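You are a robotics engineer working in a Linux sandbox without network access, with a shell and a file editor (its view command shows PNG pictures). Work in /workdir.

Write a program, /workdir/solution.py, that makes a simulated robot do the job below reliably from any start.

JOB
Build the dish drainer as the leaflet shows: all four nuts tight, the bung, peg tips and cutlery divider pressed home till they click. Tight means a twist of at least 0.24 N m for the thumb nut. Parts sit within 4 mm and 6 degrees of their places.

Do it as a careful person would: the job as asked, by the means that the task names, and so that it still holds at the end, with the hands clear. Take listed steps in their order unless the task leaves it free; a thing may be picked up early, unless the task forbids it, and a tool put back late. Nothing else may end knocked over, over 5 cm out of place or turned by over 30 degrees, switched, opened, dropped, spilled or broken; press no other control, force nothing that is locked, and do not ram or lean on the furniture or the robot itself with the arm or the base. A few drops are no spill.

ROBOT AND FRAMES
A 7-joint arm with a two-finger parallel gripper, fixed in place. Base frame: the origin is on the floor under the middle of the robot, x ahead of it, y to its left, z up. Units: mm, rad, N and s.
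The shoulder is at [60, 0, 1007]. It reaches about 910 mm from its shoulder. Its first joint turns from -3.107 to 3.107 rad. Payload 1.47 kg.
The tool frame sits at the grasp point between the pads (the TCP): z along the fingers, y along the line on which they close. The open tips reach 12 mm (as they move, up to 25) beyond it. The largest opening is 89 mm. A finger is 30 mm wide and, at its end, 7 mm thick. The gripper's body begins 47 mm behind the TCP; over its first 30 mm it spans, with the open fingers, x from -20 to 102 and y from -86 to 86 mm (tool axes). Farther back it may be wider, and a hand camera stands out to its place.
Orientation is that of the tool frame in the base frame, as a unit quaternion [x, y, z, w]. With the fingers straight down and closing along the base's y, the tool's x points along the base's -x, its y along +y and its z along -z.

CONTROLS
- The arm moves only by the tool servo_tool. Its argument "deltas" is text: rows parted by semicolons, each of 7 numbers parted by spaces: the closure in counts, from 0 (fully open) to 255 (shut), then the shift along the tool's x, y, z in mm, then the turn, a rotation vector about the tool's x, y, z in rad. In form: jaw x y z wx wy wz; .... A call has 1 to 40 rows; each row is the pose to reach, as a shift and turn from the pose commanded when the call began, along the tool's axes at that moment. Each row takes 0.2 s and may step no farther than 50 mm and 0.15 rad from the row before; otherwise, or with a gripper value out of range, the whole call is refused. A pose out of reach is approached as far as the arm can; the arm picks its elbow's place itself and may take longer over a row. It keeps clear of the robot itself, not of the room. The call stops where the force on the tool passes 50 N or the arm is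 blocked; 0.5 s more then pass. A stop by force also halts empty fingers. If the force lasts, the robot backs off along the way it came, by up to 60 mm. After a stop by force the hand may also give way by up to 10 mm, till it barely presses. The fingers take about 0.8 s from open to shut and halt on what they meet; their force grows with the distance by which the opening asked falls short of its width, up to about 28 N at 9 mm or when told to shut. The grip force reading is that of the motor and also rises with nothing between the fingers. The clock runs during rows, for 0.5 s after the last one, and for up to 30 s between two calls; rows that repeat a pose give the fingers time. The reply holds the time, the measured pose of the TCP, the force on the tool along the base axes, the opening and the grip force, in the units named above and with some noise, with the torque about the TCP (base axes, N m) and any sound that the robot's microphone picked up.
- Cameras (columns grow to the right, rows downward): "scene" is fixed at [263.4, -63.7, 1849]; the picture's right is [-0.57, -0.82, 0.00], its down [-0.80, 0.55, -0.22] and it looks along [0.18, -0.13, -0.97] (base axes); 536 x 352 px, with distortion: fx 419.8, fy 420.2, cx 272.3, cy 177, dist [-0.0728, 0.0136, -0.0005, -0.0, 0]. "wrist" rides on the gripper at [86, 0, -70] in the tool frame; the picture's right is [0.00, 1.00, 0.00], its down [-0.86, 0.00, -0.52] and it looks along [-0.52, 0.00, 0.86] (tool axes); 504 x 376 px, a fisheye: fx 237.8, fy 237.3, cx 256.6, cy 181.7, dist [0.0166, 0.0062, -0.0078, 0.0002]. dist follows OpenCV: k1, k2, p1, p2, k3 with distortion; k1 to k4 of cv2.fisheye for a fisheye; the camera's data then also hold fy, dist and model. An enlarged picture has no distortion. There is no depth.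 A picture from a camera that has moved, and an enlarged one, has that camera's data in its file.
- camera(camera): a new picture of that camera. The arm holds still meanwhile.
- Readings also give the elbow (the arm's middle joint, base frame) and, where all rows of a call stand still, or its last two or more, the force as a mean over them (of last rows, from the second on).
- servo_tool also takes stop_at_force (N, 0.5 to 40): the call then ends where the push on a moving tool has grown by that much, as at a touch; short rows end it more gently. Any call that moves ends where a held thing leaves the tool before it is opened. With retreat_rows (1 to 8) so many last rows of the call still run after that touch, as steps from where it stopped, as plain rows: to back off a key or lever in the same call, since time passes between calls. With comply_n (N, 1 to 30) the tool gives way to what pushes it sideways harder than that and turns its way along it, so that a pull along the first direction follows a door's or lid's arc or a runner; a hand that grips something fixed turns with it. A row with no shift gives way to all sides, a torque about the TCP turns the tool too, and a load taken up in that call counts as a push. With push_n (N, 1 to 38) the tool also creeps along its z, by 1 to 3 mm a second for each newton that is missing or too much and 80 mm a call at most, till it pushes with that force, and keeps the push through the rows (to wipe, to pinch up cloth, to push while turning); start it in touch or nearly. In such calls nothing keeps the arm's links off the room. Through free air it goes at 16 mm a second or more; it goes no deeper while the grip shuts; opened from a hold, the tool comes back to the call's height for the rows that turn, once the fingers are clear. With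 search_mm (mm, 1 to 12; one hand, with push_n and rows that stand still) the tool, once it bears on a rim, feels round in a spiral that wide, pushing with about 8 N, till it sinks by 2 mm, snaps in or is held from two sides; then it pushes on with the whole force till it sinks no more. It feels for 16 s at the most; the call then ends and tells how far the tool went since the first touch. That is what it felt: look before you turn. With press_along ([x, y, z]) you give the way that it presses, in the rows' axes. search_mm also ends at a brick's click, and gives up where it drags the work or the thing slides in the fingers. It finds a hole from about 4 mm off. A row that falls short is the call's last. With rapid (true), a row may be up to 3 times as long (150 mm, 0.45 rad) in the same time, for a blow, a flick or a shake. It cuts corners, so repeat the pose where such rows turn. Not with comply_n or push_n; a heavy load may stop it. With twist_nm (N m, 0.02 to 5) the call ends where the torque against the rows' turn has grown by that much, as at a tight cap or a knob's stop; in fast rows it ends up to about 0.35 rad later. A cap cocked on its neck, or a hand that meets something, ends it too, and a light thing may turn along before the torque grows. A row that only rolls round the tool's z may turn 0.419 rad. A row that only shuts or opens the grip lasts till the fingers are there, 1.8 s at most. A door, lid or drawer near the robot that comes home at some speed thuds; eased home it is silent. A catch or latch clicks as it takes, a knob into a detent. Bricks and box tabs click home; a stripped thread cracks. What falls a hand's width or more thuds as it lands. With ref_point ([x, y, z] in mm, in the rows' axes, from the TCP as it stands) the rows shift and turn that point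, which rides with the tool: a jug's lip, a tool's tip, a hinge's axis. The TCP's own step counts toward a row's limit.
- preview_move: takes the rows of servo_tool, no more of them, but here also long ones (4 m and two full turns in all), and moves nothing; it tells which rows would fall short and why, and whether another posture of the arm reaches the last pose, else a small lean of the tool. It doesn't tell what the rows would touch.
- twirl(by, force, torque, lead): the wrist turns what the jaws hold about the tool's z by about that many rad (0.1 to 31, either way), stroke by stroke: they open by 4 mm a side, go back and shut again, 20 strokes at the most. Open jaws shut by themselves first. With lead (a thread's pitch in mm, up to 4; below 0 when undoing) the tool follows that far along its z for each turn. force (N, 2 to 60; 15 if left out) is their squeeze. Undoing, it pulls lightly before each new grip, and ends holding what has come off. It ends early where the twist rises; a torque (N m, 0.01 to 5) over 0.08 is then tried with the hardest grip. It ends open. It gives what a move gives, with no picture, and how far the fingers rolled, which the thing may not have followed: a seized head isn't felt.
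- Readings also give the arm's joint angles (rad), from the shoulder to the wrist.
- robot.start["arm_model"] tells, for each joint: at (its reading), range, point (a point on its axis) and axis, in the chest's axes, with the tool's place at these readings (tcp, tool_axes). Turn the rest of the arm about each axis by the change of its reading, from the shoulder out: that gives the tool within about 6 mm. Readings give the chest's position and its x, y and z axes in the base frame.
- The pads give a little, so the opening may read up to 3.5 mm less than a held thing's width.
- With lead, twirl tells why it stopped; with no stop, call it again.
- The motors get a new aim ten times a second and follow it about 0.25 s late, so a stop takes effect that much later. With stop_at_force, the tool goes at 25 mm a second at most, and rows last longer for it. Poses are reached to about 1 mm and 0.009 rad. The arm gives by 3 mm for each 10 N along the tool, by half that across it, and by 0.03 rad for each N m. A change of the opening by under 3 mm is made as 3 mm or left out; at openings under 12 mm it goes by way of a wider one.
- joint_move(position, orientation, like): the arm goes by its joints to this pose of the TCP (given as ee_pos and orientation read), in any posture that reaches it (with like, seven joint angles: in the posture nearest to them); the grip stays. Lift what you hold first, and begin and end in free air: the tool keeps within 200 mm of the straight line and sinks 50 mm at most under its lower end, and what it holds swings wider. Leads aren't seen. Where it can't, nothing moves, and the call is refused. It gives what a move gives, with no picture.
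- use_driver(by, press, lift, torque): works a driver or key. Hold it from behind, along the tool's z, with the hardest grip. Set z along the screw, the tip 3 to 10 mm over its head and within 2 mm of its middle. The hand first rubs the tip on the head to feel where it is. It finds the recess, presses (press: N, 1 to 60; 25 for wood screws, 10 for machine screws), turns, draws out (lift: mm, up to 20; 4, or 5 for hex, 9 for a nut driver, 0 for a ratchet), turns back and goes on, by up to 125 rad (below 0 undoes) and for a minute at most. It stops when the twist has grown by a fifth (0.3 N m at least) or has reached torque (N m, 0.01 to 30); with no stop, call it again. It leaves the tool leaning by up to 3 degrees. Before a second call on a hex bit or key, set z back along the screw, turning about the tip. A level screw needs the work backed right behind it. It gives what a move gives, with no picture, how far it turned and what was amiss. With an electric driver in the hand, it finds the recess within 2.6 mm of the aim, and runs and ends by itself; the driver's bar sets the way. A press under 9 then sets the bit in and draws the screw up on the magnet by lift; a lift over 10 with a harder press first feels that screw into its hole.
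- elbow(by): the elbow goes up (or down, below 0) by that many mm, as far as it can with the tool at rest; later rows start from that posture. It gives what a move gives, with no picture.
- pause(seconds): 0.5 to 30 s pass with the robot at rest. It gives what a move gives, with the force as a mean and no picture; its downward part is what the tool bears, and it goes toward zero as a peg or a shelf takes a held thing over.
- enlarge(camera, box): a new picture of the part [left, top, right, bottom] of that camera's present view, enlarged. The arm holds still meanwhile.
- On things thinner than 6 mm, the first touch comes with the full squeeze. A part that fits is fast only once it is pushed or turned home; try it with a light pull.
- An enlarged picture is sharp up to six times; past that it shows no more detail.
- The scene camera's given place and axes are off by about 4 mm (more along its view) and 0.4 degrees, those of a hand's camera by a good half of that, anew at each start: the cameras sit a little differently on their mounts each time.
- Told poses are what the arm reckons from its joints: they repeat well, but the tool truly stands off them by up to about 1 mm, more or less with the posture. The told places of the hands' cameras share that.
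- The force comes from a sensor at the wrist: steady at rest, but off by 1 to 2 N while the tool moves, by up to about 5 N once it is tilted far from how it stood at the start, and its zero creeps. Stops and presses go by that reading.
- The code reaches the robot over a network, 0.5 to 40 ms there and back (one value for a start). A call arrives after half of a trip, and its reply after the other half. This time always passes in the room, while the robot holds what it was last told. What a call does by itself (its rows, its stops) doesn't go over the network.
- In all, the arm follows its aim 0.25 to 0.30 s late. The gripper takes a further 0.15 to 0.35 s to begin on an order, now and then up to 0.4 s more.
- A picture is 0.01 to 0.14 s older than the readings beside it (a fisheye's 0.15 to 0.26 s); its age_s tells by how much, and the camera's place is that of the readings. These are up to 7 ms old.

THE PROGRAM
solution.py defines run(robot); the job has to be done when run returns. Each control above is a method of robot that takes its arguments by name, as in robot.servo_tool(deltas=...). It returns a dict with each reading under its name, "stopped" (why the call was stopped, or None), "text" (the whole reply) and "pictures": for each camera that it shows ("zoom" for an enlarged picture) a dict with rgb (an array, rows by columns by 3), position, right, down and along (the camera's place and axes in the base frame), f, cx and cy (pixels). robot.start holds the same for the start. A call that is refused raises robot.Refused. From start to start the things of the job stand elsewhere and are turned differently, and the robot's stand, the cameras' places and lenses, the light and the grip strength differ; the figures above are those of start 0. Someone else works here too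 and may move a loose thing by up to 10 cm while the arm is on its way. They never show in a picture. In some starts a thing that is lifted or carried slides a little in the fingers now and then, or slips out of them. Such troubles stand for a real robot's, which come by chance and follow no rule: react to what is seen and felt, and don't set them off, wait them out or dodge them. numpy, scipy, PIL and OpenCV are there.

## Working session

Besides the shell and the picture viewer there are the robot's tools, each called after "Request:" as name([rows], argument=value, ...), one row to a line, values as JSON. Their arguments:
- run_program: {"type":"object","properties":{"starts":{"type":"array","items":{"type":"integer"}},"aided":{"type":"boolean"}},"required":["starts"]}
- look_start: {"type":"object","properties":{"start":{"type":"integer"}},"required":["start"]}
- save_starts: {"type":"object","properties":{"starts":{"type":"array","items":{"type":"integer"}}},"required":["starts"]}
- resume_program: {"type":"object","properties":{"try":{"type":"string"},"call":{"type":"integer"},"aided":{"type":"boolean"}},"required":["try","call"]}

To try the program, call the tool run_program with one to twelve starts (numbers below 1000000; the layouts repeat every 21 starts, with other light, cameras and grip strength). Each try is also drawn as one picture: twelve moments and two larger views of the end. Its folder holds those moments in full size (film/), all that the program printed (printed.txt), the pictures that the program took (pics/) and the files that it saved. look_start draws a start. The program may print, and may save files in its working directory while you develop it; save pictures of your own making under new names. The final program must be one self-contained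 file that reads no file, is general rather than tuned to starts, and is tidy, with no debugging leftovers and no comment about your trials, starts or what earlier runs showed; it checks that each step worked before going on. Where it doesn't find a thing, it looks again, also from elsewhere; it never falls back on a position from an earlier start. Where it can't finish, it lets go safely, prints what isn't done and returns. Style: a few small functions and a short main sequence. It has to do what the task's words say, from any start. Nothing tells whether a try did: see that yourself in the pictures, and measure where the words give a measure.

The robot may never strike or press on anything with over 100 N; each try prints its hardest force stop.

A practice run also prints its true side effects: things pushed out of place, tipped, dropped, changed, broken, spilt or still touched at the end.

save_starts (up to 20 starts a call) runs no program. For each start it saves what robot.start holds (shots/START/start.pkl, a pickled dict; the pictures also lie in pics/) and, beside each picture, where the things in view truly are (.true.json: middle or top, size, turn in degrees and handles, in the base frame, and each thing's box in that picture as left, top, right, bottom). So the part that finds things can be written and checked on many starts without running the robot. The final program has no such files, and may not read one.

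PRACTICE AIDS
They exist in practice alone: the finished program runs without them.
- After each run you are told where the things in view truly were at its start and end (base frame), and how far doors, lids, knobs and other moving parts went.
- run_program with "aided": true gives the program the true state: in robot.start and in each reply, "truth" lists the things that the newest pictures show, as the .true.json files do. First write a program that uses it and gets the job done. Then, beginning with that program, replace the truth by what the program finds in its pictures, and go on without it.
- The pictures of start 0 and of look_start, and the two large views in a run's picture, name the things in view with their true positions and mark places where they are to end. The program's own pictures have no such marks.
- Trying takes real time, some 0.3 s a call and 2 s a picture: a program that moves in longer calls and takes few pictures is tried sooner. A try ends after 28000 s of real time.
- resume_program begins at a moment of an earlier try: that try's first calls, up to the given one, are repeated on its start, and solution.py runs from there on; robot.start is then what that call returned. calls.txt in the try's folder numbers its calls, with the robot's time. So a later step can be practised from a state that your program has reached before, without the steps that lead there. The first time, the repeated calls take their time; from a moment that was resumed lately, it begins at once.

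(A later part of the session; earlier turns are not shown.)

```bash
cd /workdir; cat src/a_geom.py src/b_view.py
```

```text
"""Builds the dish drainer: bung, rails, nuts, hoops, pegs, peg tips, cup and divider."""
import copy
import functools
import itertools
import re
from dataclasses import dataclass

import cv2
import numpy as np
from numpy.linalg import inv
from scipy.ndimage import maximum_filter1d
from scipy.optimize import least_squares
from scipy.spatial import cKDTree
from scipy.spatial.transform import Rotation

# ---------------------------------------------------------------- poses (4 x 4, mm and rad)

UP = np.array([0.0, 0.0, 1.0])
SAME = np.eye(4)


def first(entry):
    return entry[0]


def unit(v):
    return v / (np.linalg.norm(v, axis=-1, keepdims=True) + 1e-12)


def wrap(angle, period=2 * np.pi):
    return (angle + period / 2) % period - period / 2


def frame(axes, origin):
    pose = np.eye(4)
    pose[:3, :3], pose[:3, 3] = axes, origin
    return pose


def shift(x=0.0, y=0.0, z=0.0):
    return frame(np.eye(3), (x, y, z))


def turn(x=0.0, y=0.0, z=0.0):
    return frame(Rotation.from_rotvec([x, y, z]).as_matrix(), 0)


def onto(a, b):
    """The least turn that brings one direction onto another."""
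    return turn(*unit(np.cross(a, b)) * np.arccos(np.clip(unit(a) @ unit(b), -1, 1)))


def from_twist(twist):
    return frame(Rotation.from_rotvec(twist[3:]).as_matrix(), twist[:3])


def to_twist(pose):
    return np.r_[pose[:3, 3], Rotation.from_matrix(pose[:3, :3]).as_rotvec()]


def apply(pose, points):
    return np.asarray(points, float) @ pose[:3, :3].T + pose[:3, 3]


def heading(pose):
    return np.arctan2(pose[1, 0], pose[0, 0])


def lean(pose):
    return np.arccos(np.clip(pose[2, 2], -1, 1))


def apart(a, b):
    """Level distance between two poses."""
    return np.linalg.norm(a[:2, 3] - b[:2, 3])


def differ(a, b, distance, angle):
    twist = np.abs(to_twist(inv(a) @ b))
    return twist[:3].max() > distance or twist[3:].max() > angle


def upright(pose, height):
    """The pose stood up straight about its point at this height."""
    return shift(*apply(pose, (0, 0, height))) @ turn(z=heading(pose)) @ shift(z=-height)


def along(corners, step):
    """Evenly spaced points on a polyline, with their directions."""
    corners = np.asarray(corners, float)
    run = np.r_[0, np.cumsum(np.linalg.norm(np.diff(corners, axis=0), axis=1))]
    count = max(2, int(run[-1] / step))
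    at = (np.arange(count) + 0.5) * run[-1] / count
    piece = np.clip(np.searchsorted(run, at) - 1, 0, len(corners) - 2)
    way = unit(corners[piece + 1] - corners[piece])
    return corners[piece] + way * (at - run[piece])[:, None], way


def circle(radius, z, step, centre=(0, 0)):
    angle = np.linspace(0, 2 * np.pi, max(12, int(2 * np.pi * radius / step)), endpoint=False)
    c, s = np.cos(angle), np.sin(angle)
    return np.c_[centre[0] + radius * c, centre[1] + radius * s, 0 * c + z], np.c_[-s, c, 0 * c]


def joined(curves):
    return tuple(np.concatenate(part) for part in zip(*curves))


# ---------------------------------------------------------------- solids and their outlines

class Solid:
    """A body that lies within the box from low to high."""

    def hides(self, eye, points):
        """Which points it hides from the eye."""
        ray = unit(eye - points) + 1e-9
        a, b = (self.low - points) / ray, (self.high - points) / ray
        enter = np.maximum(np.minimum(a, b).max(1), 0.6)
        leave = np.minimum(np.maximum(a, b).min(1), np.linalg.norm(eye - points, axis=1))
        hidden = enter < leave
        if hidden.any():
            stages = enter[hidden, None] + (leave - enter)[hidden, None] * np.linspace(0, 1, 48) ** 1.5
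            hidden[hidden] = self.inside(points[hidden, None] + ray[hidden, None] * stages[..., None]).any(1)
        return hidden


class Turned(Solid):
    """A solid of revolution about z, from an anticlockwise outline of (radius, z) corners."""

    def __init__(self, *profile):
        self.profile = np.array(profile, float)
        side = unit(np.roll(self.profile, -1, axis=0) - self.profile)
        self.normals = np.c_[side[:, 1], -side[:, 0]]
        radius, top = self.profile.max(0)
        self.low, self.high = np.array([-radius, -radius, self.profile[:, 1].min()]), np.array([radius, radius, top])
        cells = np.round((self.profile - [0, self.low[2] - 1]) * 10).astype(np.int32)
        section = cv2.fillPoly(np.zeros(cells.max(0)[::-1] + 10, np.uint8), [cells], 1)
        self.section = cv2.erode(section, np.ones((5, 5), np.uint8)) > 0

    def inside(self, p):
        rows, cols = self.section.shape
        row = np.clip((p[..., 2] - self.low[2] + 1) * 10 + 0.5, 0, rows - 1).astype(int)
        col = np.clip(np.hypot(p[..., 0], p[..., 1]) * 10 + 0.5, 0, cols - 1).astype(int)
        return self.section[row, col]

    def cloud(self):
        rings = np.r_[self.profile, along(self.profile, 10)[0]]
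        return np.vstack([circle(r, z, 6)[0] for r, z in rings])

    def outline(self, eye, step):
        curves, out, azimuth = [], np.hypot(eye[0], eye[1]), np.arctan2(eye[1], eye[0])
        for i, (r, z) in enumerate(self.profile):
            before, after = self.normals[i - 1], self.normals[i]
            if r > 0:
                points, ways = circle(r, z, step)
                toward = points[:, :2] @ eye[:2] / r - r
                faces = [n[0] * toward + n[1] * (eye[2] - z) > 0 for n in (before, after)]
                sharp = before[0] * after[1] - before[1] * after[0] > 0.4
                keep = faces[0] | faces[1] if sharp else faces[0] ^ faces[1]
                curves.append((points[keep], ways[keep]))
            ends = np.array([(r, z), self.profile[(i + 1) % len(self.profile)]])
            graze = after[0] * r + after[1] * (z - eye[2])
            if after[0] > 0.1 and abs(graze) < after[0] * out:
                for angle in azimuth + np.array([-1, 1]) * np.arccos(graze / (after[0] * out)):
                    line = np.c_[np.outer(ends[:, 0], [np.cos(angle), np.sin(angle)]), ends[:, 1]]
                    curves.append(along(line, step))
        return joined(curves)


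class Block(Solid):
    """A box between two corners, with upright bores of (x, radius) on its middle line."""

    def __init__(self, a, b, bores=()):
        self.low, self.high, self.bores = np.minimum(a, b).astype(float), np.maximum(a, b).astype(float), bores

    @classmethod
    def round(cls, points):
        return cls(points.min(0), points.max(0))

    def inside(self, p):
        return ((p > self.low + 0.2) & (p < self.high - 0.2)).all(-1)

    def distance(self, p):
        """How far points lie outside the box; below 0 inside."""
        beyond = np.maximum(self.low - p, p - self.high)
        return np.linalg.norm(np.maximum(beyond, 0), axis=1) + np.minimum(beyond.max(1), 0)

    def cloud(self):
        lines = [np.linspace(a, b, 2 + int((b - a) / 10)) for a, b in zip(self.low[:2], self.high[:2])]
        return np.stack(np.meshgrid(*lines, [self.low[2], self.high[2]]), -1).reshape(-1, 3)

    def outline(self, eye, step):
        corners = np.array(list(itertools.product(*zip(self.low, self.high))))
        edges = [along([a, b], step) for a, b in itertools.combinations(corners, 2) if np.count_nonzero(a != b) == 1]
        face = self.high[2] if eye[2] > self.low[2] else self.low[2]
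        return joined(edges + [circle(r, face, step / 3, (x, 0)) for x, r in self.bores])


class Wire(Solid):
    """A round wire along a polyline."""

    def __init__(self, path, radius):
        self.path, self.radius = np.array(path, float), radius
        self.low, self.high = self.path.min(0) - radius, self.path.max(0) + radius
        self.core = cKDTree(along(path, radius / 4)[0])

    def inside(self, p):
        return np.isfinite(self.core.query(p, distance_upper_bound=self.radius - 0.2)[0])

    def cloud(self):
        points = along(self.path, 8)[0]
        return np.vstack([points + self.radius * way for way in np.r_[np.eye(3), -np.eye(3)[:2]]])

    def outline(self, eye, step):
        points, ways = along(self.path, step)
        across = np.cross(ways, unit(points - eye))
        clear = np.linalg.norm(across, axis=1) > 0.1
        points, ways, across = points[clear], ways[clear], unit(across[clear]) * self.radius
        return joined([(points + across, ways), (points - across, ways)])


class Rim(Wire):
    """The rounded upper edge of a tray, anticlockwise; its far sides stand out against the blue table."""

    def hides(self, eye, points):
        return np.zeros(len(points), bool)

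    def outline(self, eye, step):
        points, ways = along(self.path, 0.7 * step)
        far = (np.cross(ways, UP) * (points - eye)).sum(1) > 0
        return (points + self.radius * unit(np.cross(points - eye, ways)))[far], ways[far]


class Shape:
    """Solids at their poses, with the spacing of their outlines' points."""

    def __init__(self, solids, step):
        self.solids = [entry if isinstance(entry, tuple) else (entry, SAME) for entry in solids]
        self.step = step
        self.cloud = np.vstack([apply(at, solid.cloud()) for solid, at in self.solids])

    def placed(self, pose):
        return [(solid, pose @ at) for solid, at in self.solids]

    def outline(self, eye):
        """The points of its edges as seen from eye, hidden ones too; their directions; which are on a rim."""
        curves = [(solid, at) + solid.outline(apply(inv(at), eye), self.step) for solid, at in self.solids]
        return joined([(apply(at, points), ways @ at[:3, :3].T, np.full(len(points), isinstance(solid, Rim)))
                       for solid, at, points, ways in curves])


# ---------------------------------------------------------------- pictures and fitting

TONES = np.float32([[1 / 3, 1 / 3, 1 / 3], [0.8, 0, -0.8], [-0.6, 1.2, -0.6]])  # brightness and two hues


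class View:
    """A picture with its camera's pose, and the placed solids that block its sight."""

    def __init__(self, picture, pose, covers=()):
        self.rgb, self.pose, self.eye, self.covers = picture["rgb"], pose, pose[:3, 3], list(covers)
        self.focal = np.array([picture["f"], picture.get("fy", picture["f"])])
        self.lens = np.r_[picture["dist"][::-1], 1] if picture.get("model") == "fisheye" else None
        self.centre = np.array([picture["cx"], picture["cy"]]) - (0 if self.lens is None else 0.5)
        self.size = np.array(self.rgb.shape[1::-1])
        self.cache = {}

    def behind(self, covers):
        view = copy.copy(self)
        view.covers = self.covers + list(covers)
        return view

    def reduced(self, factor):
        view = copy.copy(self)
        view.rgb = cv2.resize(self.rgb, None, fx=factor, fy=factor, interpolation=cv2.INTER_AREA)
        view.focal, view.centre = self.focal * factor, (self.centre + 0.5) * factor - 0.5
        view.size, view.cache = np.array(view.rgb.shape[1::-1]), {}
        return view

    def project(self, points):
        p = apply(inv(self.pose), points)
        out = np.hypot(p[..., :1], p[..., 1:2]) + 1e-9
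        if self.lens is None:
            r = np.minimum(out / np.maximum(p[..., 2:], 1e-3), 50)
        else:
            angle = np.arctan2(out, p[..., 2:])
            r = angle * np.polyval(self.lens, np.minimum(angle, 1.3) ** 2)
        return p[..., :2] / out * r * self.focal + self.centre

    def shows(self, points, margin=3):
        """Which points lie in the picture and are not covered."""
        points = np.atleast_2d(points)
        pixels = self.project(points)
        seen = ((pixels >= margin) & (pixels < self.size - 1 - margin)).all(1)
        if self.lens is not None:
            seen &= np.linalg.norm(pixels - self.centre, axis=1) < self.size[0] / 2 - 6
        for solid, at in self.covers:
            seen[seen] = ~solid.hides(apply(inv(at), self.eye), apply(inv(at), points[seen]))
        return seen

    def scale(self, point):
        """Pixels per mm at a point."""
        across = unit(np.cross(point - self.eye, self.pose[:3, 1]))
        return float(np.linalg.norm(self.project(point + across) - self.project(point)))

    def smooth(self, blur):
        if blur not in self.cache:
            self.cache[blur] = cv2.GaussianBlur(self.rgb.astype(np.float32), (0, 0), blur) + 12
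        return self.cache[blur]

    def edges(self, blur):
        """Edge directions as doubled angles; length 1 at a clear edge, 0 where there is none."""
        if ("edges", blur) not in self.cache:
            dy, dx = np.gradient(np.log(self.smooth(blur)) @ TONES.T * blur, axis=(0, 1))
            power = (dx * dx + dy * dy).sum(2)
            floor = 0.012 ** 2 + 2 * np.median(power)
            self.cache["edges", blur] = ((dx + 1j * dy) ** 2).sum(2) / (power + floor)
        return self.cache["edges", blur]


def told_pose(picture):
    axes = np.array([picture["right"], picture["down"], picture["along"]]).T
    return frame(Rotation.from_matrix(axes).as_matrix(), picture["position"])


def sample(image, pixels):
    pixels = pixels.astype(np.float32)
    return cv2.remap(image, pixels[..., 0], pixels[..., 1], cv2.INTER_LINEAR, borderMode=cv2.BORDER_REPLICATE)


def seen_outline(view, shape, pose):
    outline = shape.outline(apply(inv(pose), view.eye))
    seen = view.behind(shape.placed(pose)).shows(apply(pose, outline[0]))
    return [column[seen] for column in outline]


def drawn(view, pose, points, ways):
    """Where outline points fall in a picture, and the outline's normals there."""
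    pixels = view.project(apply(pose, points))
    way = unit(view.project(apply(pose, points + 0.1 * ways)) - pixels)
    return pixels, np.c_[way[:, 1], -way[:, 0]]


def agreement(view, pixels, normals, blur):
    """How well an outline lies on the picture's edges: 1 at best."""
    at = np.round(pixels).astype(int)
    inside = ((at >= 0) & (at < view.size)).all(-1)
    at = np.clip(at, 0, view.size - 1)
    doubled = (normals[:, 0] - 1j * normals[:, 1]) ** 2
    return ((view.edges(blur)[at[..., 1], at[..., 0]] * doubled).real * inside).mean(-1)


def match(views, shape, pose):
    """How well the shape at this pose agrees with the pictures: about 0.7 if it is there, 0 if not."""
    total, count = 0.0, 0
    for view in views:
        points, ways, _ = seen_outline(view, shape, pose)
        if len(points):
            total += len(points) * agreement(view, *drawn(view, pose, points, ways), 1.4)
            count += len(points)
    return total / max(count, 30)


def slide(view, shape, pose, reach, plane):
    """The best score and pose within reach (mm) of a pose, moving along the one or two rows of plane."""
    points, ways, _ = seen_outline(view, shape, pose)
    if len(points) < 12:
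        return -1.0, pose
    thin = slice(None, None, 1 + len(points) // 400)
    pixels, normals = drawn(view, pose, points[thin], ways[thin])
    gain = np.array([view.project(apply(pose, points[thin]) + axis) - pixels for axis in plane])
    scale = np.median(np.linalg.norm(gain, axis=2).max(0))
    pace = float(np.clip(np.round(reach * scale / 20), 1, 4))
    count = np.ceil(reach * scale / pace)
    line = np.arange(-count, count + 1) * pace / scale
    moves = np.stack(np.meshgrid(*[line] * len(plane)), -1).reshape(-1, len(plane))
    moves = moves[np.linalg.norm(moves, axis=1) <= reach]
    scores = agreement(view, pixels + np.tensordot(moves, gain, 1), normals, 1.0 + 0.5 * pace)
    return scores.max(), shift(*(moves[scores.argmax()] @ plane)) @ pose


def nearest_edges(view, pixels, normals, rim, span):
    """For each outline pixel: how far along its normal an edge lies, and how clear it is (0 to 1)."""
    line = np.arange(-span - 1, span + 1.01, 0.5)
    colours = sample(view.smooth(1.0), pixels[:, None] + normals[:, None] * line[:, None])
    tones = colours / colours.mean(1, keepdims=True) @ TONES.T
    change = tones[:, 2:] - tones[:, :-2]
    reddening = colours[:, 2:] - colours[:, :-2]
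    reddening = (reddening[..., 0] - 0.75 * reddening[..., 2]) / colours.mean((1, 2))[:, None]
    slope = np.where(rim[:, None], np.maximum(reddening - 0.03, 0), np.linalg.norm(change, axis=2))
    left, mid, right = slope[:, :-2], slope[:, 1:-1], slope[:, 2:]
    clear = mid ** 2 / (mid ** 2 + 0.025 ** 2) * ((mid >= left) & (mid > right))
    best = np.arange(len(mid)), (clear * np.exp(-(line[2:-2] / span) ** 2)).argmax(1)
    bend = np.minimum((left - 2 * mid + right)[best], -1e-6)
    return line[2:-2][best[1]] + np.clip(0.25 * (left - right)[best] / bend, -0.25, 0.25), clear[best]


def refine(views, shape, pose, expected, spread, about, spans=(8, 6, 5, 4, 3, 2.5, 2, 2)):
    """Pulls a pose onto the pictures' edges. It may differ from `expected` by about `spread`
    (three shifts and three turns, in the frame `about`)."""
    spread = np.maximum(spread, 1e-5)
    twist = to_twist(inv(about) @ pose @ inv(expected) @ about)
    for k, span in enumerate(spans):
        if k % 3 == 0:
            outlines = [[view] + seen_outline(view, shape, pose) for view in views]
        rows, gaps, weights = [], [], []
        for view, points, ways, rim in outlines:
            if len(points) < 6:
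                continue
            pixels, normals = drawn(view, pose, points, ways)
            gap, clear = nearest_edges(view, pixels, normals, rim, span)
            places = apply(pose, points)
            gain = np.stack([((view.project(places + 0.1 * axis) - pixels) * normals).sum(1) * 10
                             for axis in about[:3, :3].T], 1)
            rows.append(np.c_[gain, np.cross(apply(inv(about), places) - twist[:3], gain)])
            gaps.append(gap)
            weights.append(clear * np.where(rim, 3, 1))
        if not rows:
            break
        rows, gaps, weights = np.vstack(rows), np.concatenate(gaps), np.concatenate(weights)
        weights *= 60 / max(len(gaps), 60)
        step = np.zeros(6)
        for _ in range(4):
            weight = weights / (1 + ((gaps - rows @ step) / (0.35 * span)) ** 2)
            step = np.linalg.solve(rows.T @ (rows * weight[:, None]) + np.diag(spread ** -2.0),
                                   rows.T @ (gaps * weight) - twist / spread ** 2)
        twist = twist + step
        pose = about @ from_twist(twist) @ inv(about) @ expected
    return pose


def fit(views, shape, expected, spread, reach, about=None, guesses=None, plane=np.eye(3)[:2]):
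    """The score and pose of a shape near where it is expected: each guess is slid over the first
    picture, and the best are refined on all."""
    about = expected if about is None else about
    slid = [slide(views[0], shape, guess, reach, plane) for guess in guesses or [expected]]
    slid.sort(key=first, reverse=True)
    poses = [refine(views, shape, pose, expected, spread, about) for _, pose in slid[:2]]
    return max(((match(views, shape, pose), pose) for pose in poses), key=first)
```

```bash
cd /workdir; cat src/c_kit.py src/d_spot.py src/e_arm.py
```

```text
# ---------------------------------------------------------------- the kit (z from each thing's underside)

@dataclass(eq=False)
class Kind:
    name: str
    shape: Shape
    marks: list  # (tone, points, weight): where its colour is to be seen, and where not
    period: float = 0.0  # the turn after which it looks the same; 0 if it is round
    width: float = 0.0  # where it is gripped
    tips: float = 0.0  # the height of the fingertips on it
    grip: float = 0.0  # the height at which the pads bear on it

    @property
    def tone(self):
        return self.marks[0][0]

    @property
    def top(self):
        return self.shape.cloud[:, 2].max()

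    @property
    def thinnest(self):
        return min(self.width, self.top)

    @property
    def middle(self):
        """The middle of its coloured part."""
        return shift(z=self.grip if self is HOOP else self.top / 2)

    @property
    def size(self):
        return np.linalg.norm(apply(inv(self.middle), self.shape.cloud), axis=1).max()

    @property
    def long(self):
        return self.period == np.pi

    def resting(self, pose, level):
        """The pose, raised or lowered until the thing touches a level."""
        return shift(z=level - apply(pose, self.shape.cloud)[:, 2].min()) @ pose


def rounded(x, y, radius, z):
    """A rectangle with round corners, from its half sides."""
    angle = (np.linspace(0, 1, 7) + np.arange(4)[:, None]).ravel() * np.pi / 2
    corner = np.repeat([(1, 1), (-1, 1), (-1, -1), (1, -1)], 7, axis=0) * (x - radius, y - radius)
    path = np.c_[corner + radius * np.c_[np.cos(angle), np.sin(angle)], 0 * angle + z]
    return np.r_[path, path[:1]]


def patch(tone, z, inner, outer):
    """Marks for a colour that is seen on one loop (half sides and corner radius) and not on a wider one."""
    return [(tone, along(rounded(*loop, z), 4)[0], weight) for loop, weight in ((inner, 1.0), (outer, -1.0))]


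def strip(tone, left, right, y, z, weight):
    return tone, along([(left, y, z), (right, y, z)], 4)[0], weight


def tube(bore, mouth, outer, top):
    return Turned((bore, FLOOR), (outer, FLOOR), (outer, top), (mouth, top), (bore, top - mouth + bore))


def hoop_shape():
    bend = np.linspace(0, np.pi / 2, 8)
    corner = np.c_[23 + 22 * np.cos(bend), 0 * bend, 73 + 22 * np.sin(bend)]
    wire = Wire(np.r_[[(45, 0, 14)], corner, [(19, 0, 95)]], 2.9)
    foot = Turned((0, 0), (2.5, 0), (3.5, 1), (3.5, 14), (0, 14))
    sleeve = Turned((0, -19), (4.6, -19), (6.1, -17), (6.1, 17), (4.6, 19), (0, 19))
    return Shape([wire, (wire, turn(z=np.pi)), (foot, shift(45)), (foot, shift(-45)),
                  (sleeve, shift(z=95) @ turn(y=np.pi / 2))], 1.5)


FLOOR = 13.0
STUDS = [(x, y) for y in (12, -78) for x in (-120, 120)]
SOCKETS = [(x, 75) for x in (-118, -46, 26)]
RING, DRAIN = (106, 75), (18, -33)
HOLES = (-72, -36, 0, 36, 72)
STUD = Turned((0, FLOOR), (4, FLOOR), (4, 39.5), (3, 42), (0, 42))
STUD_END = Turned((0, 0), (4, 0), (4, 8.5), (3, 11), (0, 11))
RING_TUBE, DRAIN_TUBE, SOCKET_TUBE = tube(29.3, 31.4, 33.5, 22), tube(8.7, 10.3, 15, 20), tube(7.3, 8.9, 13, 35)
BAR = Block((-21.4, -1.5, 2), (21.4, 1.5, 16))

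BASE = Kind("base", Shape([Rim(rounded(153.2, 113.2, 14.7, 18.2), 1.8), (RING_TUBE, shift(*RING)),
                           (DRAIN_TUBE, shift(*DRAIN))] + [(STUD, shift(*at)) for at in STUDS]
                          + [(SOCKET_TUBE, shift(*at)) for at in SOCKETS], 1.5),
            patch("white", 18, (145, 105, 10), (165, 125, 20)), np.pi)
LEAFLET = Kind("leaflet", Shape([(Block((-210, 0, -1), (210, 300, 1)), turn(x=np.pi / 3))], 6),
               [strip("white", -200, 200, 0.58 * z, z, 0.3) for z in (12, 80, 150)]
               + [strip("table", -200, 200, -10, 0, 0.5), strip("table", -200, 200, 46, 80, -0.5)]
               + [strip("white", x, x + 20, 0.58 * z, z, -0.15) for x in (-240, 220) for z in (12, 80)], 2 * np.pi)
HOLDER = Kind("holder", Shape([Block((-95, -95, 0), (95, 95, 20))], 3),
              patch("brown", 20, (87, 87, 4), (106, 106, 4)), np.pi / 2)
BUNG = Kind("bung", Shape([Turned((0, 0), (7.25, 0), (8.5, 1.5), (8.5, 6), (13, 6), (13, 9), (6, 9), (7.5, 24), (6, 26),
                                  (0, 26))], 0.8),
            patch("black", 12, (7, 7, 7), (23, 23, 23)), width=15, tips=10, grip=20)
RAIL = Kind("rail", Shape([Block((-135, -12, 0), (135, 12, 18), [(x, 4) for x in HOLES + (-120, 120)])], 3),
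            patch("bamboo", 16, (128, 7, 2), (146, 22, 2)), np.pi, width=24, tips=3.5, grip=11)
NUT = Kind("nut", Shape([Turned((5.7, 0), (8.8, 0), (8.8, 4.2), (12.85, 4.2), (12.85, 16.1), (4.2, 16.1),
                                (4.2, 1.5))], 0.8),
           patch("amber", 14, (8.5, 8.5, 8.5), (22, 22, 22)), width=25.7, tips=3.5, grip=11.5)
HOOP = Kind("hoop", hoop_shape(), [strip("teal", -15, 15, 0, 95, 1)], np.pi, width=12.2, tips=72, grip=95)
PEG = Kind("peg", Shape([Turned((0, 0), (6, 0), (7, 1), (7, 105), (5, 105), (5, 113.5), (3.7, 115), (0, 115))], 1),
           patch("bamboo", 110, (3, 3, 3), (15, 15, 15)), width=14, tips=78, grip=86)
TIP = Kind("tip", Shape([Turned((0, 10), (5, 10), (5, 0), (10.4, 0), (10.4, 10.5), (9.4, 16.8), (5.5, 20.9),
                                (0, 20.9))], 0.8),
           patch("teal", 12, (6, 6, 6), (21, 21, 21)), width=21, tips=2.5, grip=10.5)
CUP = Kind("cup", Shape([Turned((0, 0), (28.3, 0), (28.3, 100), (25.7, 100), (25.7, 3), (0, 3))], 2),
           patch("teal", 98, (25, 25, 25), (38, 38, 38)) + [("teal", circle(22, 4, 4)[0], 0.3)],
           width=56.6, tips=68, grip=76)
DIVIDER = Kind("divider", Shape([Turned((21.4, 0), (24.5, 0), (24.5, 6.7), (29, 6.7), (29, 16.8), (21.4, 16.8)),
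                                 BAR, (BAR, turn(z=np.pi / 2))], 1.5),
               patch("white", 15, (25, 25, 25), (39, 39, 39)), np.pi / 2, width=58, tips=7, grip=12)

LOOSE = (RAIL, CUP, DIVIDER, NUT, BUNG, TIP)  # what lies on the table, the largest first
SLOTS = [(HOOP, shift(x, -25, 4) @ turn(z=np.pi / 2)) for x in HOLES] + [(PEG, shift(x, 75, 4)) for x in (-60, 0, 60)]


@dataclass(eq=False)
class Step:
    kind: Kind
    seat: np.ndarray  # in the base's frame
    host: Shape  # what the part goes onto, in the seat's frame
    entry: float  # the height over the seat at which it can first meet its host
    entered: float  # below this height it has found its way in


def host(solids, z, step=0.8):
    return Shape([(solid, shift(z=z) @ at) for solid, at in Shape(solids, step).solids], step)


RAIL_PAIR = [(Block((-135, -12, 0), (135, 12, 18), [(0, 4)]), shift(x) @ turn(z=np.pi / 2)) for x in (-45, 45)]
PLAN = ([Step(BUNG, shift(*DRAIN, 14), host([DRAIN_TUBE], -14), 6, 4.5)]
        + [Step(RAIL, shift(0, y, FLOOR), None, 29, 4) for y in (12, -78)]
        + [Step(NUT, shift(*at, 31), host([STUD_END], 0), 11, 7) for at in STUDS]
        + [Step(HOOP, shift(x, -33, FLOOR) @ turn(z=np.pi / 2), host(RAIL_PAIR, 0, 2), 18, 4) for x in HOLES]
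        + [Step(PEG, shift(*at, FLOOR), host([SOCKET_TUBE], -FLOOR), 22, 4) for at in SOCKETS]
        + [Step(TIP, shift(*at, 118), host(PEG.shape.solids, -105), 10, 8.5) for at in SOCKETS]
        + [Step(CUP, shift(*RING, FLOOR), host([RING_TUBE], -FLOOR, 1.5), 9, 3.5),
           Step(DIVIDER, shift(*RING, 106.3), host(CUP.shape.solids, -93.3, 1.5), 6.7, 4)])
CLICKING = (BUNG, TIP, DIVIDER)


# ---------------------------------------------------------------- spotting things by their colours

# Log brightness, redness and greenness against the table's own.
PALETTE = {"table": (-0.1, 0.05, 0), "black": (-1.0, 0.5, 0), "amber": (-0.35, 1.75, 0.36), "white": (0.5, 0.58, 0.02),
           "bamboo": (0.14, 1.1, 0.09), "brown": (-0.46, 1.23, 0.05), "teal": (-0.45, -0.4, 0.42)}
CELL = 4.0
# Poses of a thing that only its edges tell apart.
LOOKALIKES = {BASE: [SAME, turn(z=np.pi)], RAIL: [shift(x) for x in (-36, 0, 36)],
              HOOP: [turn(x=0.05 * k) for k in range(-3, 4)], DIVIDER: [turn(z=0.2 * k) for k in range(-3, 5)]}


def tones_of(view):
    """For each pixel, the number of its colour in the palette; one more for shade, -1 where the view is covered."""
    logs = np.log(cv2.GaussianBlur(view.rgb.astype(np.float32), (0, 0), 0.8) + 4)
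    blue = np.where(logs.mean(2) > 3, logs[..., 2] - logs[..., 0], -1)
    relative = logs - np.median(logs[blue > np.percentile(blue, 92)], axis=0)
    colours = relative @ np.array([(1 / 3, 1 / 3, 1 / 3), (1, 0, -1), (-0.5, 1, -0.5)]).T
    tones = np.argmin([np.linalg.norm((colours - tone) * (0.6, 1, 2), axis=2) for tone in PALETTE.values()], axis=0)
    tones = tones.astype(np.int16)
    light = (40 * logs.mean(2)).astype(np.uint8)
    shaded = (tones == list(PALETTE).index("black")) & (light > cv2.medianBlur(light, 51) - 16.0)
    tones[shaded] = len(PALETTE)
    for solid, at in view.covers:
        cv2.fillConvexPoly(tones, cv2.convexHull(view.project(apply(at, solid.cloud())).astype(np.int32)), -1)
    rows, cols = np.indices(tones.shape)
    tones[np.hypot(cols - view.centre[0], rows - view.centre[1]) > view.size[0] / 2 - 6] = -1
    return tones


class Survey:
    """The colours that some views show over a square of the table, height by height."""

    def __init__(self, views, middle, radius):
        self.views, self.tones, self.layers = views, [tones_of(view) for view in views], {}
        line = np.arange(-radius, radius + 1, CELL)
        self.cells = np.stack(np.broadcast_arrays(line[None], line[:, None], 0.0), -1) + middle
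        self.bare = cv2.erode(np.uint8(self.layer("table", 0) > 0.6), np.ones((4, 4), np.uint8))
        self.table = self.bare.copy()
        if self.bare.any():
            cv2.fillConvexPoly(self.table, cv2.convexHull(cv2.findNonZero(self.bare)), 1)

    def edge(self):
        """The corners of the table, from the large patches of its colour."""
        labels, stats = cv2.connectedComponentsWithStats(self.bare)[1:3]
        areas = stats[1:, cv2.CC_STAT_AREA]
        large = np.isin(labels, 1 + np.flatnonzero(areas > areas.max() / 10))
        return cv2.convexHull(self.cells[large][:, :2].astype(np.float32))

    def layer(self, tone, z):
        """The share of the views that show this colour at this height; steep views count most."""
        if (tone, z) not in self.layers:
            points = self.cells + z * UP
            seen = np.array([cv2.remap(tones, view.project(points).astype(np.float32), None, cv2.INTER_NEAREST,
                                       borderValue=-1) for view, tones in zip(self.views, self.tones)])
            weights = np.array([unit(view.eye - points)[..., 2] ** 6 for view in self.views]) * (seen >= 0)
            share = (weights * (seen == list(PALETTE).index(tone))).sum(0) / (weights.sum(0) + 1e-3)
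            self.layers[tone, z] = share.astype(np.float32)
        return self.layers[tone, z]

    def scores(self, marks, yaw):
        total = 0
        for tone, points, weight in marks:
            cells = np.round(apply(turn(z=yaw), points)[:, 1::-1] / CELL).astype(int)
            half = np.abs(cells).max()
            kernel = np.zeros((2 * half + 1, 2 * half + 1), np.float32)
            np.add.at(kernel, tuple((cells + half).T), weight / len(cells))
            total += cv2.filter2D(self.layer(tone, points[0, 2]), -1, kernel, borderType=cv2.BORDER_CONSTANT)
        return total

    def peaks(self, kind, count, yaws):
        """The poses that suit a kind's marks best, with their scores."""
        maps = np.array([cv2.GaussianBlur(self.scores(kind.marks, yaw), (0, 0), 0.7) for yaw in yaws])
        best, found = maps.max(0) * self.table, []
        while len(found) < count and best.max() > 0.3:
            row, col = np.unravel_index(best.argmax(), best.shape)
            pose = shift(*self.cells[row, col]) @ turn(z=yaws[maps[:, row, col].argmax()])
            found.append((best[row, col], pose))
            extent = np.abs(kind.shape.cloud[:, :2]).max(0)
            best[(np.abs(apply(inv(pose), self.cells)[..., :2]) < extent * 1.5).all(-1)] = 0
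        return found

    def patches(self, kind):
        """The middles of all patches of a kind's colour."""
        share = np.max([self.layer(kind.tone, z) for z in np.arange(8, kind.top + 20, 12)], axis=0) * self.table
        solid = cv2.erode(np.uint8(share > 0.7), np.ones((2, 2), np.uint8))
        middles = cv2.connectedComponentsWithStats(solid)[3][1:]
        return [shift(*self.cells[0, 0]) @ shift(*CELL * middle) for middle in middles]

    def find(self, kind, count=1, yaws=None):
        """Poses at which both the colours and the edges suit a kind, the best first."""
        if yaws is None:
            yaws = np.arange(0, kind.period, 0.075) if kind.shape.cloud[:, 0].max() > 50 else [0.0]
        found = []
        for colour, pose in self.peaks(kind, count + 2, yaws):
            views = sorted(self.views, key=lambda view: -view.shows(apply(pose, kind.shape.cloud[::5])).mean()
                           * view.scale(pose[:3, 3]))[:2]
            spread = (10, 10, 0, 0, 0, 0.1 * bool(kind.period))
            score, pose = max((fit(views, kind.shape, pose @ other, spread, 10)
                               for other in LOOKALIKES.get(kind, [SAME])), key=first)
            if score > 0.25 and score + colour > 0.85 and all(apart(pose, other) > 10 for _, other in found):
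                found.append((score + colour, pose))
        return [pose for _, pose in sorted(found, key=first, reverse=True)[:count]]


# ---------------------------------------------------------------- the arm

SHOULDER = np.array([60.0, 0.0, 1007.0])
WIDEST = 88.8
PALM = [Block((-38, -65, -130), (38, 65, -62)), Block((0, -42, -62), (38, 42, -49))]
CAMERA = Block((20, -18, -250), (108, 18, -60))
PITCHES = (0, 0.15, 0.3, 0.45, 0.6, 0.75, 0.9, 1.05, -0.15, -0.3, -0.45, -0.55)
YAWS = np.arange(24) * np.pi / 12


class Trouble(Exception):
    """A step did not work."""


def tips_beyond(width):
    """How far the fingertips lie beyond the TCP at an opening."""
    return np.interp(width, [0, 14, 26, 61, 89], [24.5, 25, 25, 21, 12])


def hand_blocks(width):
    """The fingers, knuckles and palm in the tool frame."""
    tip, inner = tips_beyond(width), width / 2
    parts = [(15, 7, tip - 50, tip), (10, 14, tip - 50, tip - 8), (20, 42, -85, tip - 46)]
    return [Block((-x, side * inner, low), (x, side * (inner + thick), high))
            for side in (1, -1) for x, thick, low, high in parts] + PALM


def downward(yaw, pitch=0.0, roll=0.0):
    """Fingers down, the camera's side toward yaw; a pitch leans the fingers toward that side."""
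    return turn(z=yaw) @ turn(x=np.pi) @ turn(y=pitch) @ turn(x=roll)


def bearing(point):
    return np.arctan2(point[1] - SHOULDER[1], point[0] - SHOULDER[0])


def to_polar(tool):
    """A tool pose as bearing, radius, height, the wrist's turn, and its lean."""
    azimuth, yaw = bearing(tool[:3, 3]), heading(tool)
    return np.r_[azimuth, apart(tool, shift(*SHOULDER)), tool[2, 3], wrap(azimuth - yaw),
                 to_twist(inv(downward(yaw)) @ tool)[3:]]


def from_polar(polar):
    azimuth, radius, z, wrist = polar[:4]
    place = shift(SHOULDER[0] + radius * np.cos(azimuth), SHOULDER[1] + radius * np.sin(azimuth), z)
    return place @ downward(azimuth - wrist) @ turn(*polar[4:])


def wrist_of(tool):
    """The arm's last two bends for a pose: behind the hand, and at the end of the forearm."""
    flange, axis = apply(tool, (0, 0, -247)), tool[:3, 2]
    inward = SHOULDER - flange
    return flange, flange + 76 * unit(inward - axis * (inward @ axis))


def forearm(tool):
    """Points on the middle line of the wrist and the forearm, which are about 55 mm thick round it."""
    flange, wrist = wrist_of(tool)
    return np.r_[[apply(tool, (0, 0, -170)), flange],
                 wrist + np.outer((0, 70, 140, 210), unit(SHOULDER + 200 * UP - wrist))]


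def stretch(tool):
    """The distance from shoulder to wrist that a pose needs; the arm has 140 to 650 mm."""
    return np.linalg.norm(wrist_of(tool)[1] - SHOULDER)


def recline(tool):
    """How far the upper arm leans back for a pose; beyond 0.75 rad the arm meets the robot's body."""
    wrist, needed = wrist_of(tool)[1] - SHOULDER, stretch(tool)
    corner = np.arccos(np.clip((298 ** 2 + needed ** 2 - 351 ** 2) / (2 * 298 * needed), -1, 1))
    return np.arcsin(wrist[2] / needed) + corner - 1.394


def within_reach(tool, limit=625):
    """The pose, moved toward or away from the robot as far as it takes to be reached."""
    polar = to_polar(tool)
    while recline(from_polar(polar)) > 0.68 or stretch(from_polar(polar)) < 153:
        polar[1] += 5
    while stretch(from_polar(polar)) > limit and polar[1] > 300:
        polar[1] -= 5
    return from_polar(polar)


def polar_change(start, goal, wrist):
    """Where a move begins, and its change, which keeps the wrist off its stop."""
    begin = to_polar(start)
    begin[3] = wrist + wrap(begin[3] - wrist)
    return begin, to_polar(goal) - begin


def arc(start, goal, wrist, pace=42.0):
    """Poses from start to goal that swing round the robot."""
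    begin, change = polar_change(start, goal, wrist)
    length = np.linalg.norm([change[0] * (begin[1] + max(change[1], 0)), change[1], change[2]])
    angle = np.linalg.norm(np.r_[change[0] - change[3], change[4:]])
    count = int(np.ceil(max(length / pace, angle / 0.125, 0.01)))
    return [within_reach(from_polar(begin + change * share), 640) for share in np.arange(1, count + 1) / count]


def route(start, corners, goal, wrist, pace):
    """Poses from start to goal that pass over some corners."""
    begin, change = polar_change(start, goal, wrist)
    path = np.array([start[:3, 3], *corners, goal[:3, 3]])[:, :2]
    run = np.r_[0, np.cumsum(np.linalg.norm(np.diff(path, axis=0), axis=1) + 0.01)]
    poses = []
    for share in np.linspace(0, 1, 2 + int((run[-1] + 100 * np.linalg.norm(change[3:])) / pace)):
        place = shift(*(np.interp(share * run[-1], run, column) for column in path.T))
        poses.append(from_polar(np.r_[bearing(place[:3, 3]), apart(place, shift(*SHOULDER)),
                                      (begin + change * share)[2:]]))
    return poses


def straight(start, goal, pace):
    """Poses that lead straight from start to goal, by pace mm at most."""
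    twist = to_twist(inv(start) @ goal)
    count = int(np.ceil(max(np.linalg.norm(twist[:3]) / pace, np.linalg.norm(twist[3:]) / 0.12, 0.01)))
    return [start @ from_twist(twist * (i + 1) / count) for i in range(count)]


def plumb(height, goal):
    """Poses from a height straight down or up to a goal, as nearly in line with it as the arm reaches."""
    drop = height - goal[2, 3]
    return [within_reach(shift(z=z) @ goal, 640) for z in np.linspace(drop, 0, 2 + int(abs(drop) / 28))[1:-1]] + [goal]


class Arm:
    """The robot, with its latest readings and the place of its hand camera."""

    def __init__(self, robot):
        self.robot, self.now, self.jaw, self.still = robot, robot.start, 0, True
        self.lens = robot.start["pictures"]["wrist"]
        self.told_mount = self.mount = inv(self.tool) @ told_pose(self.lens)
        self.sounds = []
        self.aim = self.tool  # the pose last commanded, which the tool only reaches to about 1 mm

    @property
    def tool(self):
        return frame(Rotation.from_quat(self.now["orientation"]).as_matrix(), self.now["ee_pos"])

    @property
    def width(self):
        return self.now["grip_width"]

    @property
    def fingertips(self):
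        return self.tool @ shift(z=tips_beyond(self.width))

    @property
    def joints(self):
        return self.now["joint angles"]

    def call(self, name, **arguments):
        try:
            self.now = getattr(self.robot, name)(**arguments)
        except self.robot.Refused as reason:
            raise Trouble(f"{name} was refused: {reason}") from reason
        self.still = name == "pause"
        self.sounds += re.findall(r"heard: (\w+)", self.now["text"])
        astray = name != "servo_tool" and differ(self.aim, self.tool, 2, 0.015)
        if self.halted or astray or "push_n" in arguments:
            self.aim = self.tool
        elif self.still:
            self.aim = self.aim @ from_twist(0.3 * to_twist(inv(self.aim) @ self.tool))
        return self.now

    @property
    def halted(self):
        return bool(self.now["stopped"]) or "out of reach" in self.now["text"]

    def rest(self):
        if not self.still:
            self.call("pause", seconds=0.5)

    def aim_jaw(self, width):
        self.jaw = int(np.clip(round((WIDEST - width) / 0.349), 0, 255)) if width else 255

    def rows(self, twists, **options):
        """Runs rows from the pose last commanded; False if the arm stopped or fell short."""
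        deltas = ";".join(f"{self.jaw} " + " ".join(f"{value:.4f}" for value in twist) for twist in twists)
        self.aim = self.aim @ from_twist(twists[-1])
        self.call("servo_tool", deltas=deltas, **options)
        return not self.halted

    def follow(self, poses, **options):
        return all(self.rows([to_twist(inv(self.aim) @ pose) for pose in poses[i:i + 40]], **options)
                   for i in range(0, len(poses), 40))

    def move(self, goal, pace=40.0, **options):
        return self.follow(straight(self.aim, goal, pace), **options)

    def settle(self, goal):
        """Goes to a pose and takes out what is left, in the steps of 1 mm and half a degree that the arm makes."""
        self.move(goal)
        off = np.round(goal[:2, 3] - self.tool[:2, 3])
        spin = np.radians(0.5 * np.round(np.degrees(wrap(heading(goal) - heading(self.tool))) / 0.5))
        if (off.any() or spin) and not self.halted:
            self.move(frame((turn(z=spin) @ goal)[:3, :3], goal[:3, 3] + np.r_[off, 0]))

    def lift(self, height, pace=40.0, **options):
        return self.move(shift(z=height) @ self.aim, pace, **options)

    def roll(self, angle, pace=0.41, lead=0.0, **options):
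        """Turns the hand about its own axis, following a thread of this lead."""
        count = max(1, int(np.ceil(abs(angle) / pace)))
        twist = np.array([0, 0, lead * angle / (2 * np.pi), 0, 0, angle])
        return self.rows([twist * (i + 1) / count for i in range(count)], **options)

    def swing(self, goal, posture):
        """Goes to a pose by the joints, in about this posture; False if the arm finds no way."""
        try:
            self.call("joint_move", position=goal[:3, 3].tolist(), like=posture,
                      orientation=Rotation.from_matrix(goal[:3, :3]).as_quat().tolist())
        except Trouble:
            return False
        return True

    def grip(self, width):
        self.aim_jaw(width)
        self.rows([np.zeros(6)])

    def view(self, picture):
        tool = self.tool
        error = tool @ self.mount @ inv(tool @ self.told_mount)
        pose = frame(error[:3, :3] @ told_pose(picture)[:3, :3], (tool @ self.mount)[:3, 3])
        return View(picture, pose, [(block, tool) for block in hand_blocks(self.width)])

    def look(self):
        self.rest()
        return self.view(self.robot.camera(camera="wrist")["pictures"]["wrist"])

    def zoom(self, points, margin=8.0):
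        """An enlarged picture of some points and of margin mm round them."""
        self.rest()
        whole = View(self.lens, self.tool @ self.mount)
        pixels = np.clip(whole.project(points), 0, whole.size)
        low, high = pixels.min(0), pixels.max(0)
        side = int(np.clip((high - low).max() + 2 * margin * whole.scale(points.mean(0)), 84, 300))
        corner = np.clip((low + high - side) / 2, 0, whole.size - side).astype(int)
        box = [int(value) for value in np.r_[corner, corner + side]]
        return self.view(self.robot.enlarge(camera="wrist", box=box)["pictures"]["zoom"])
```

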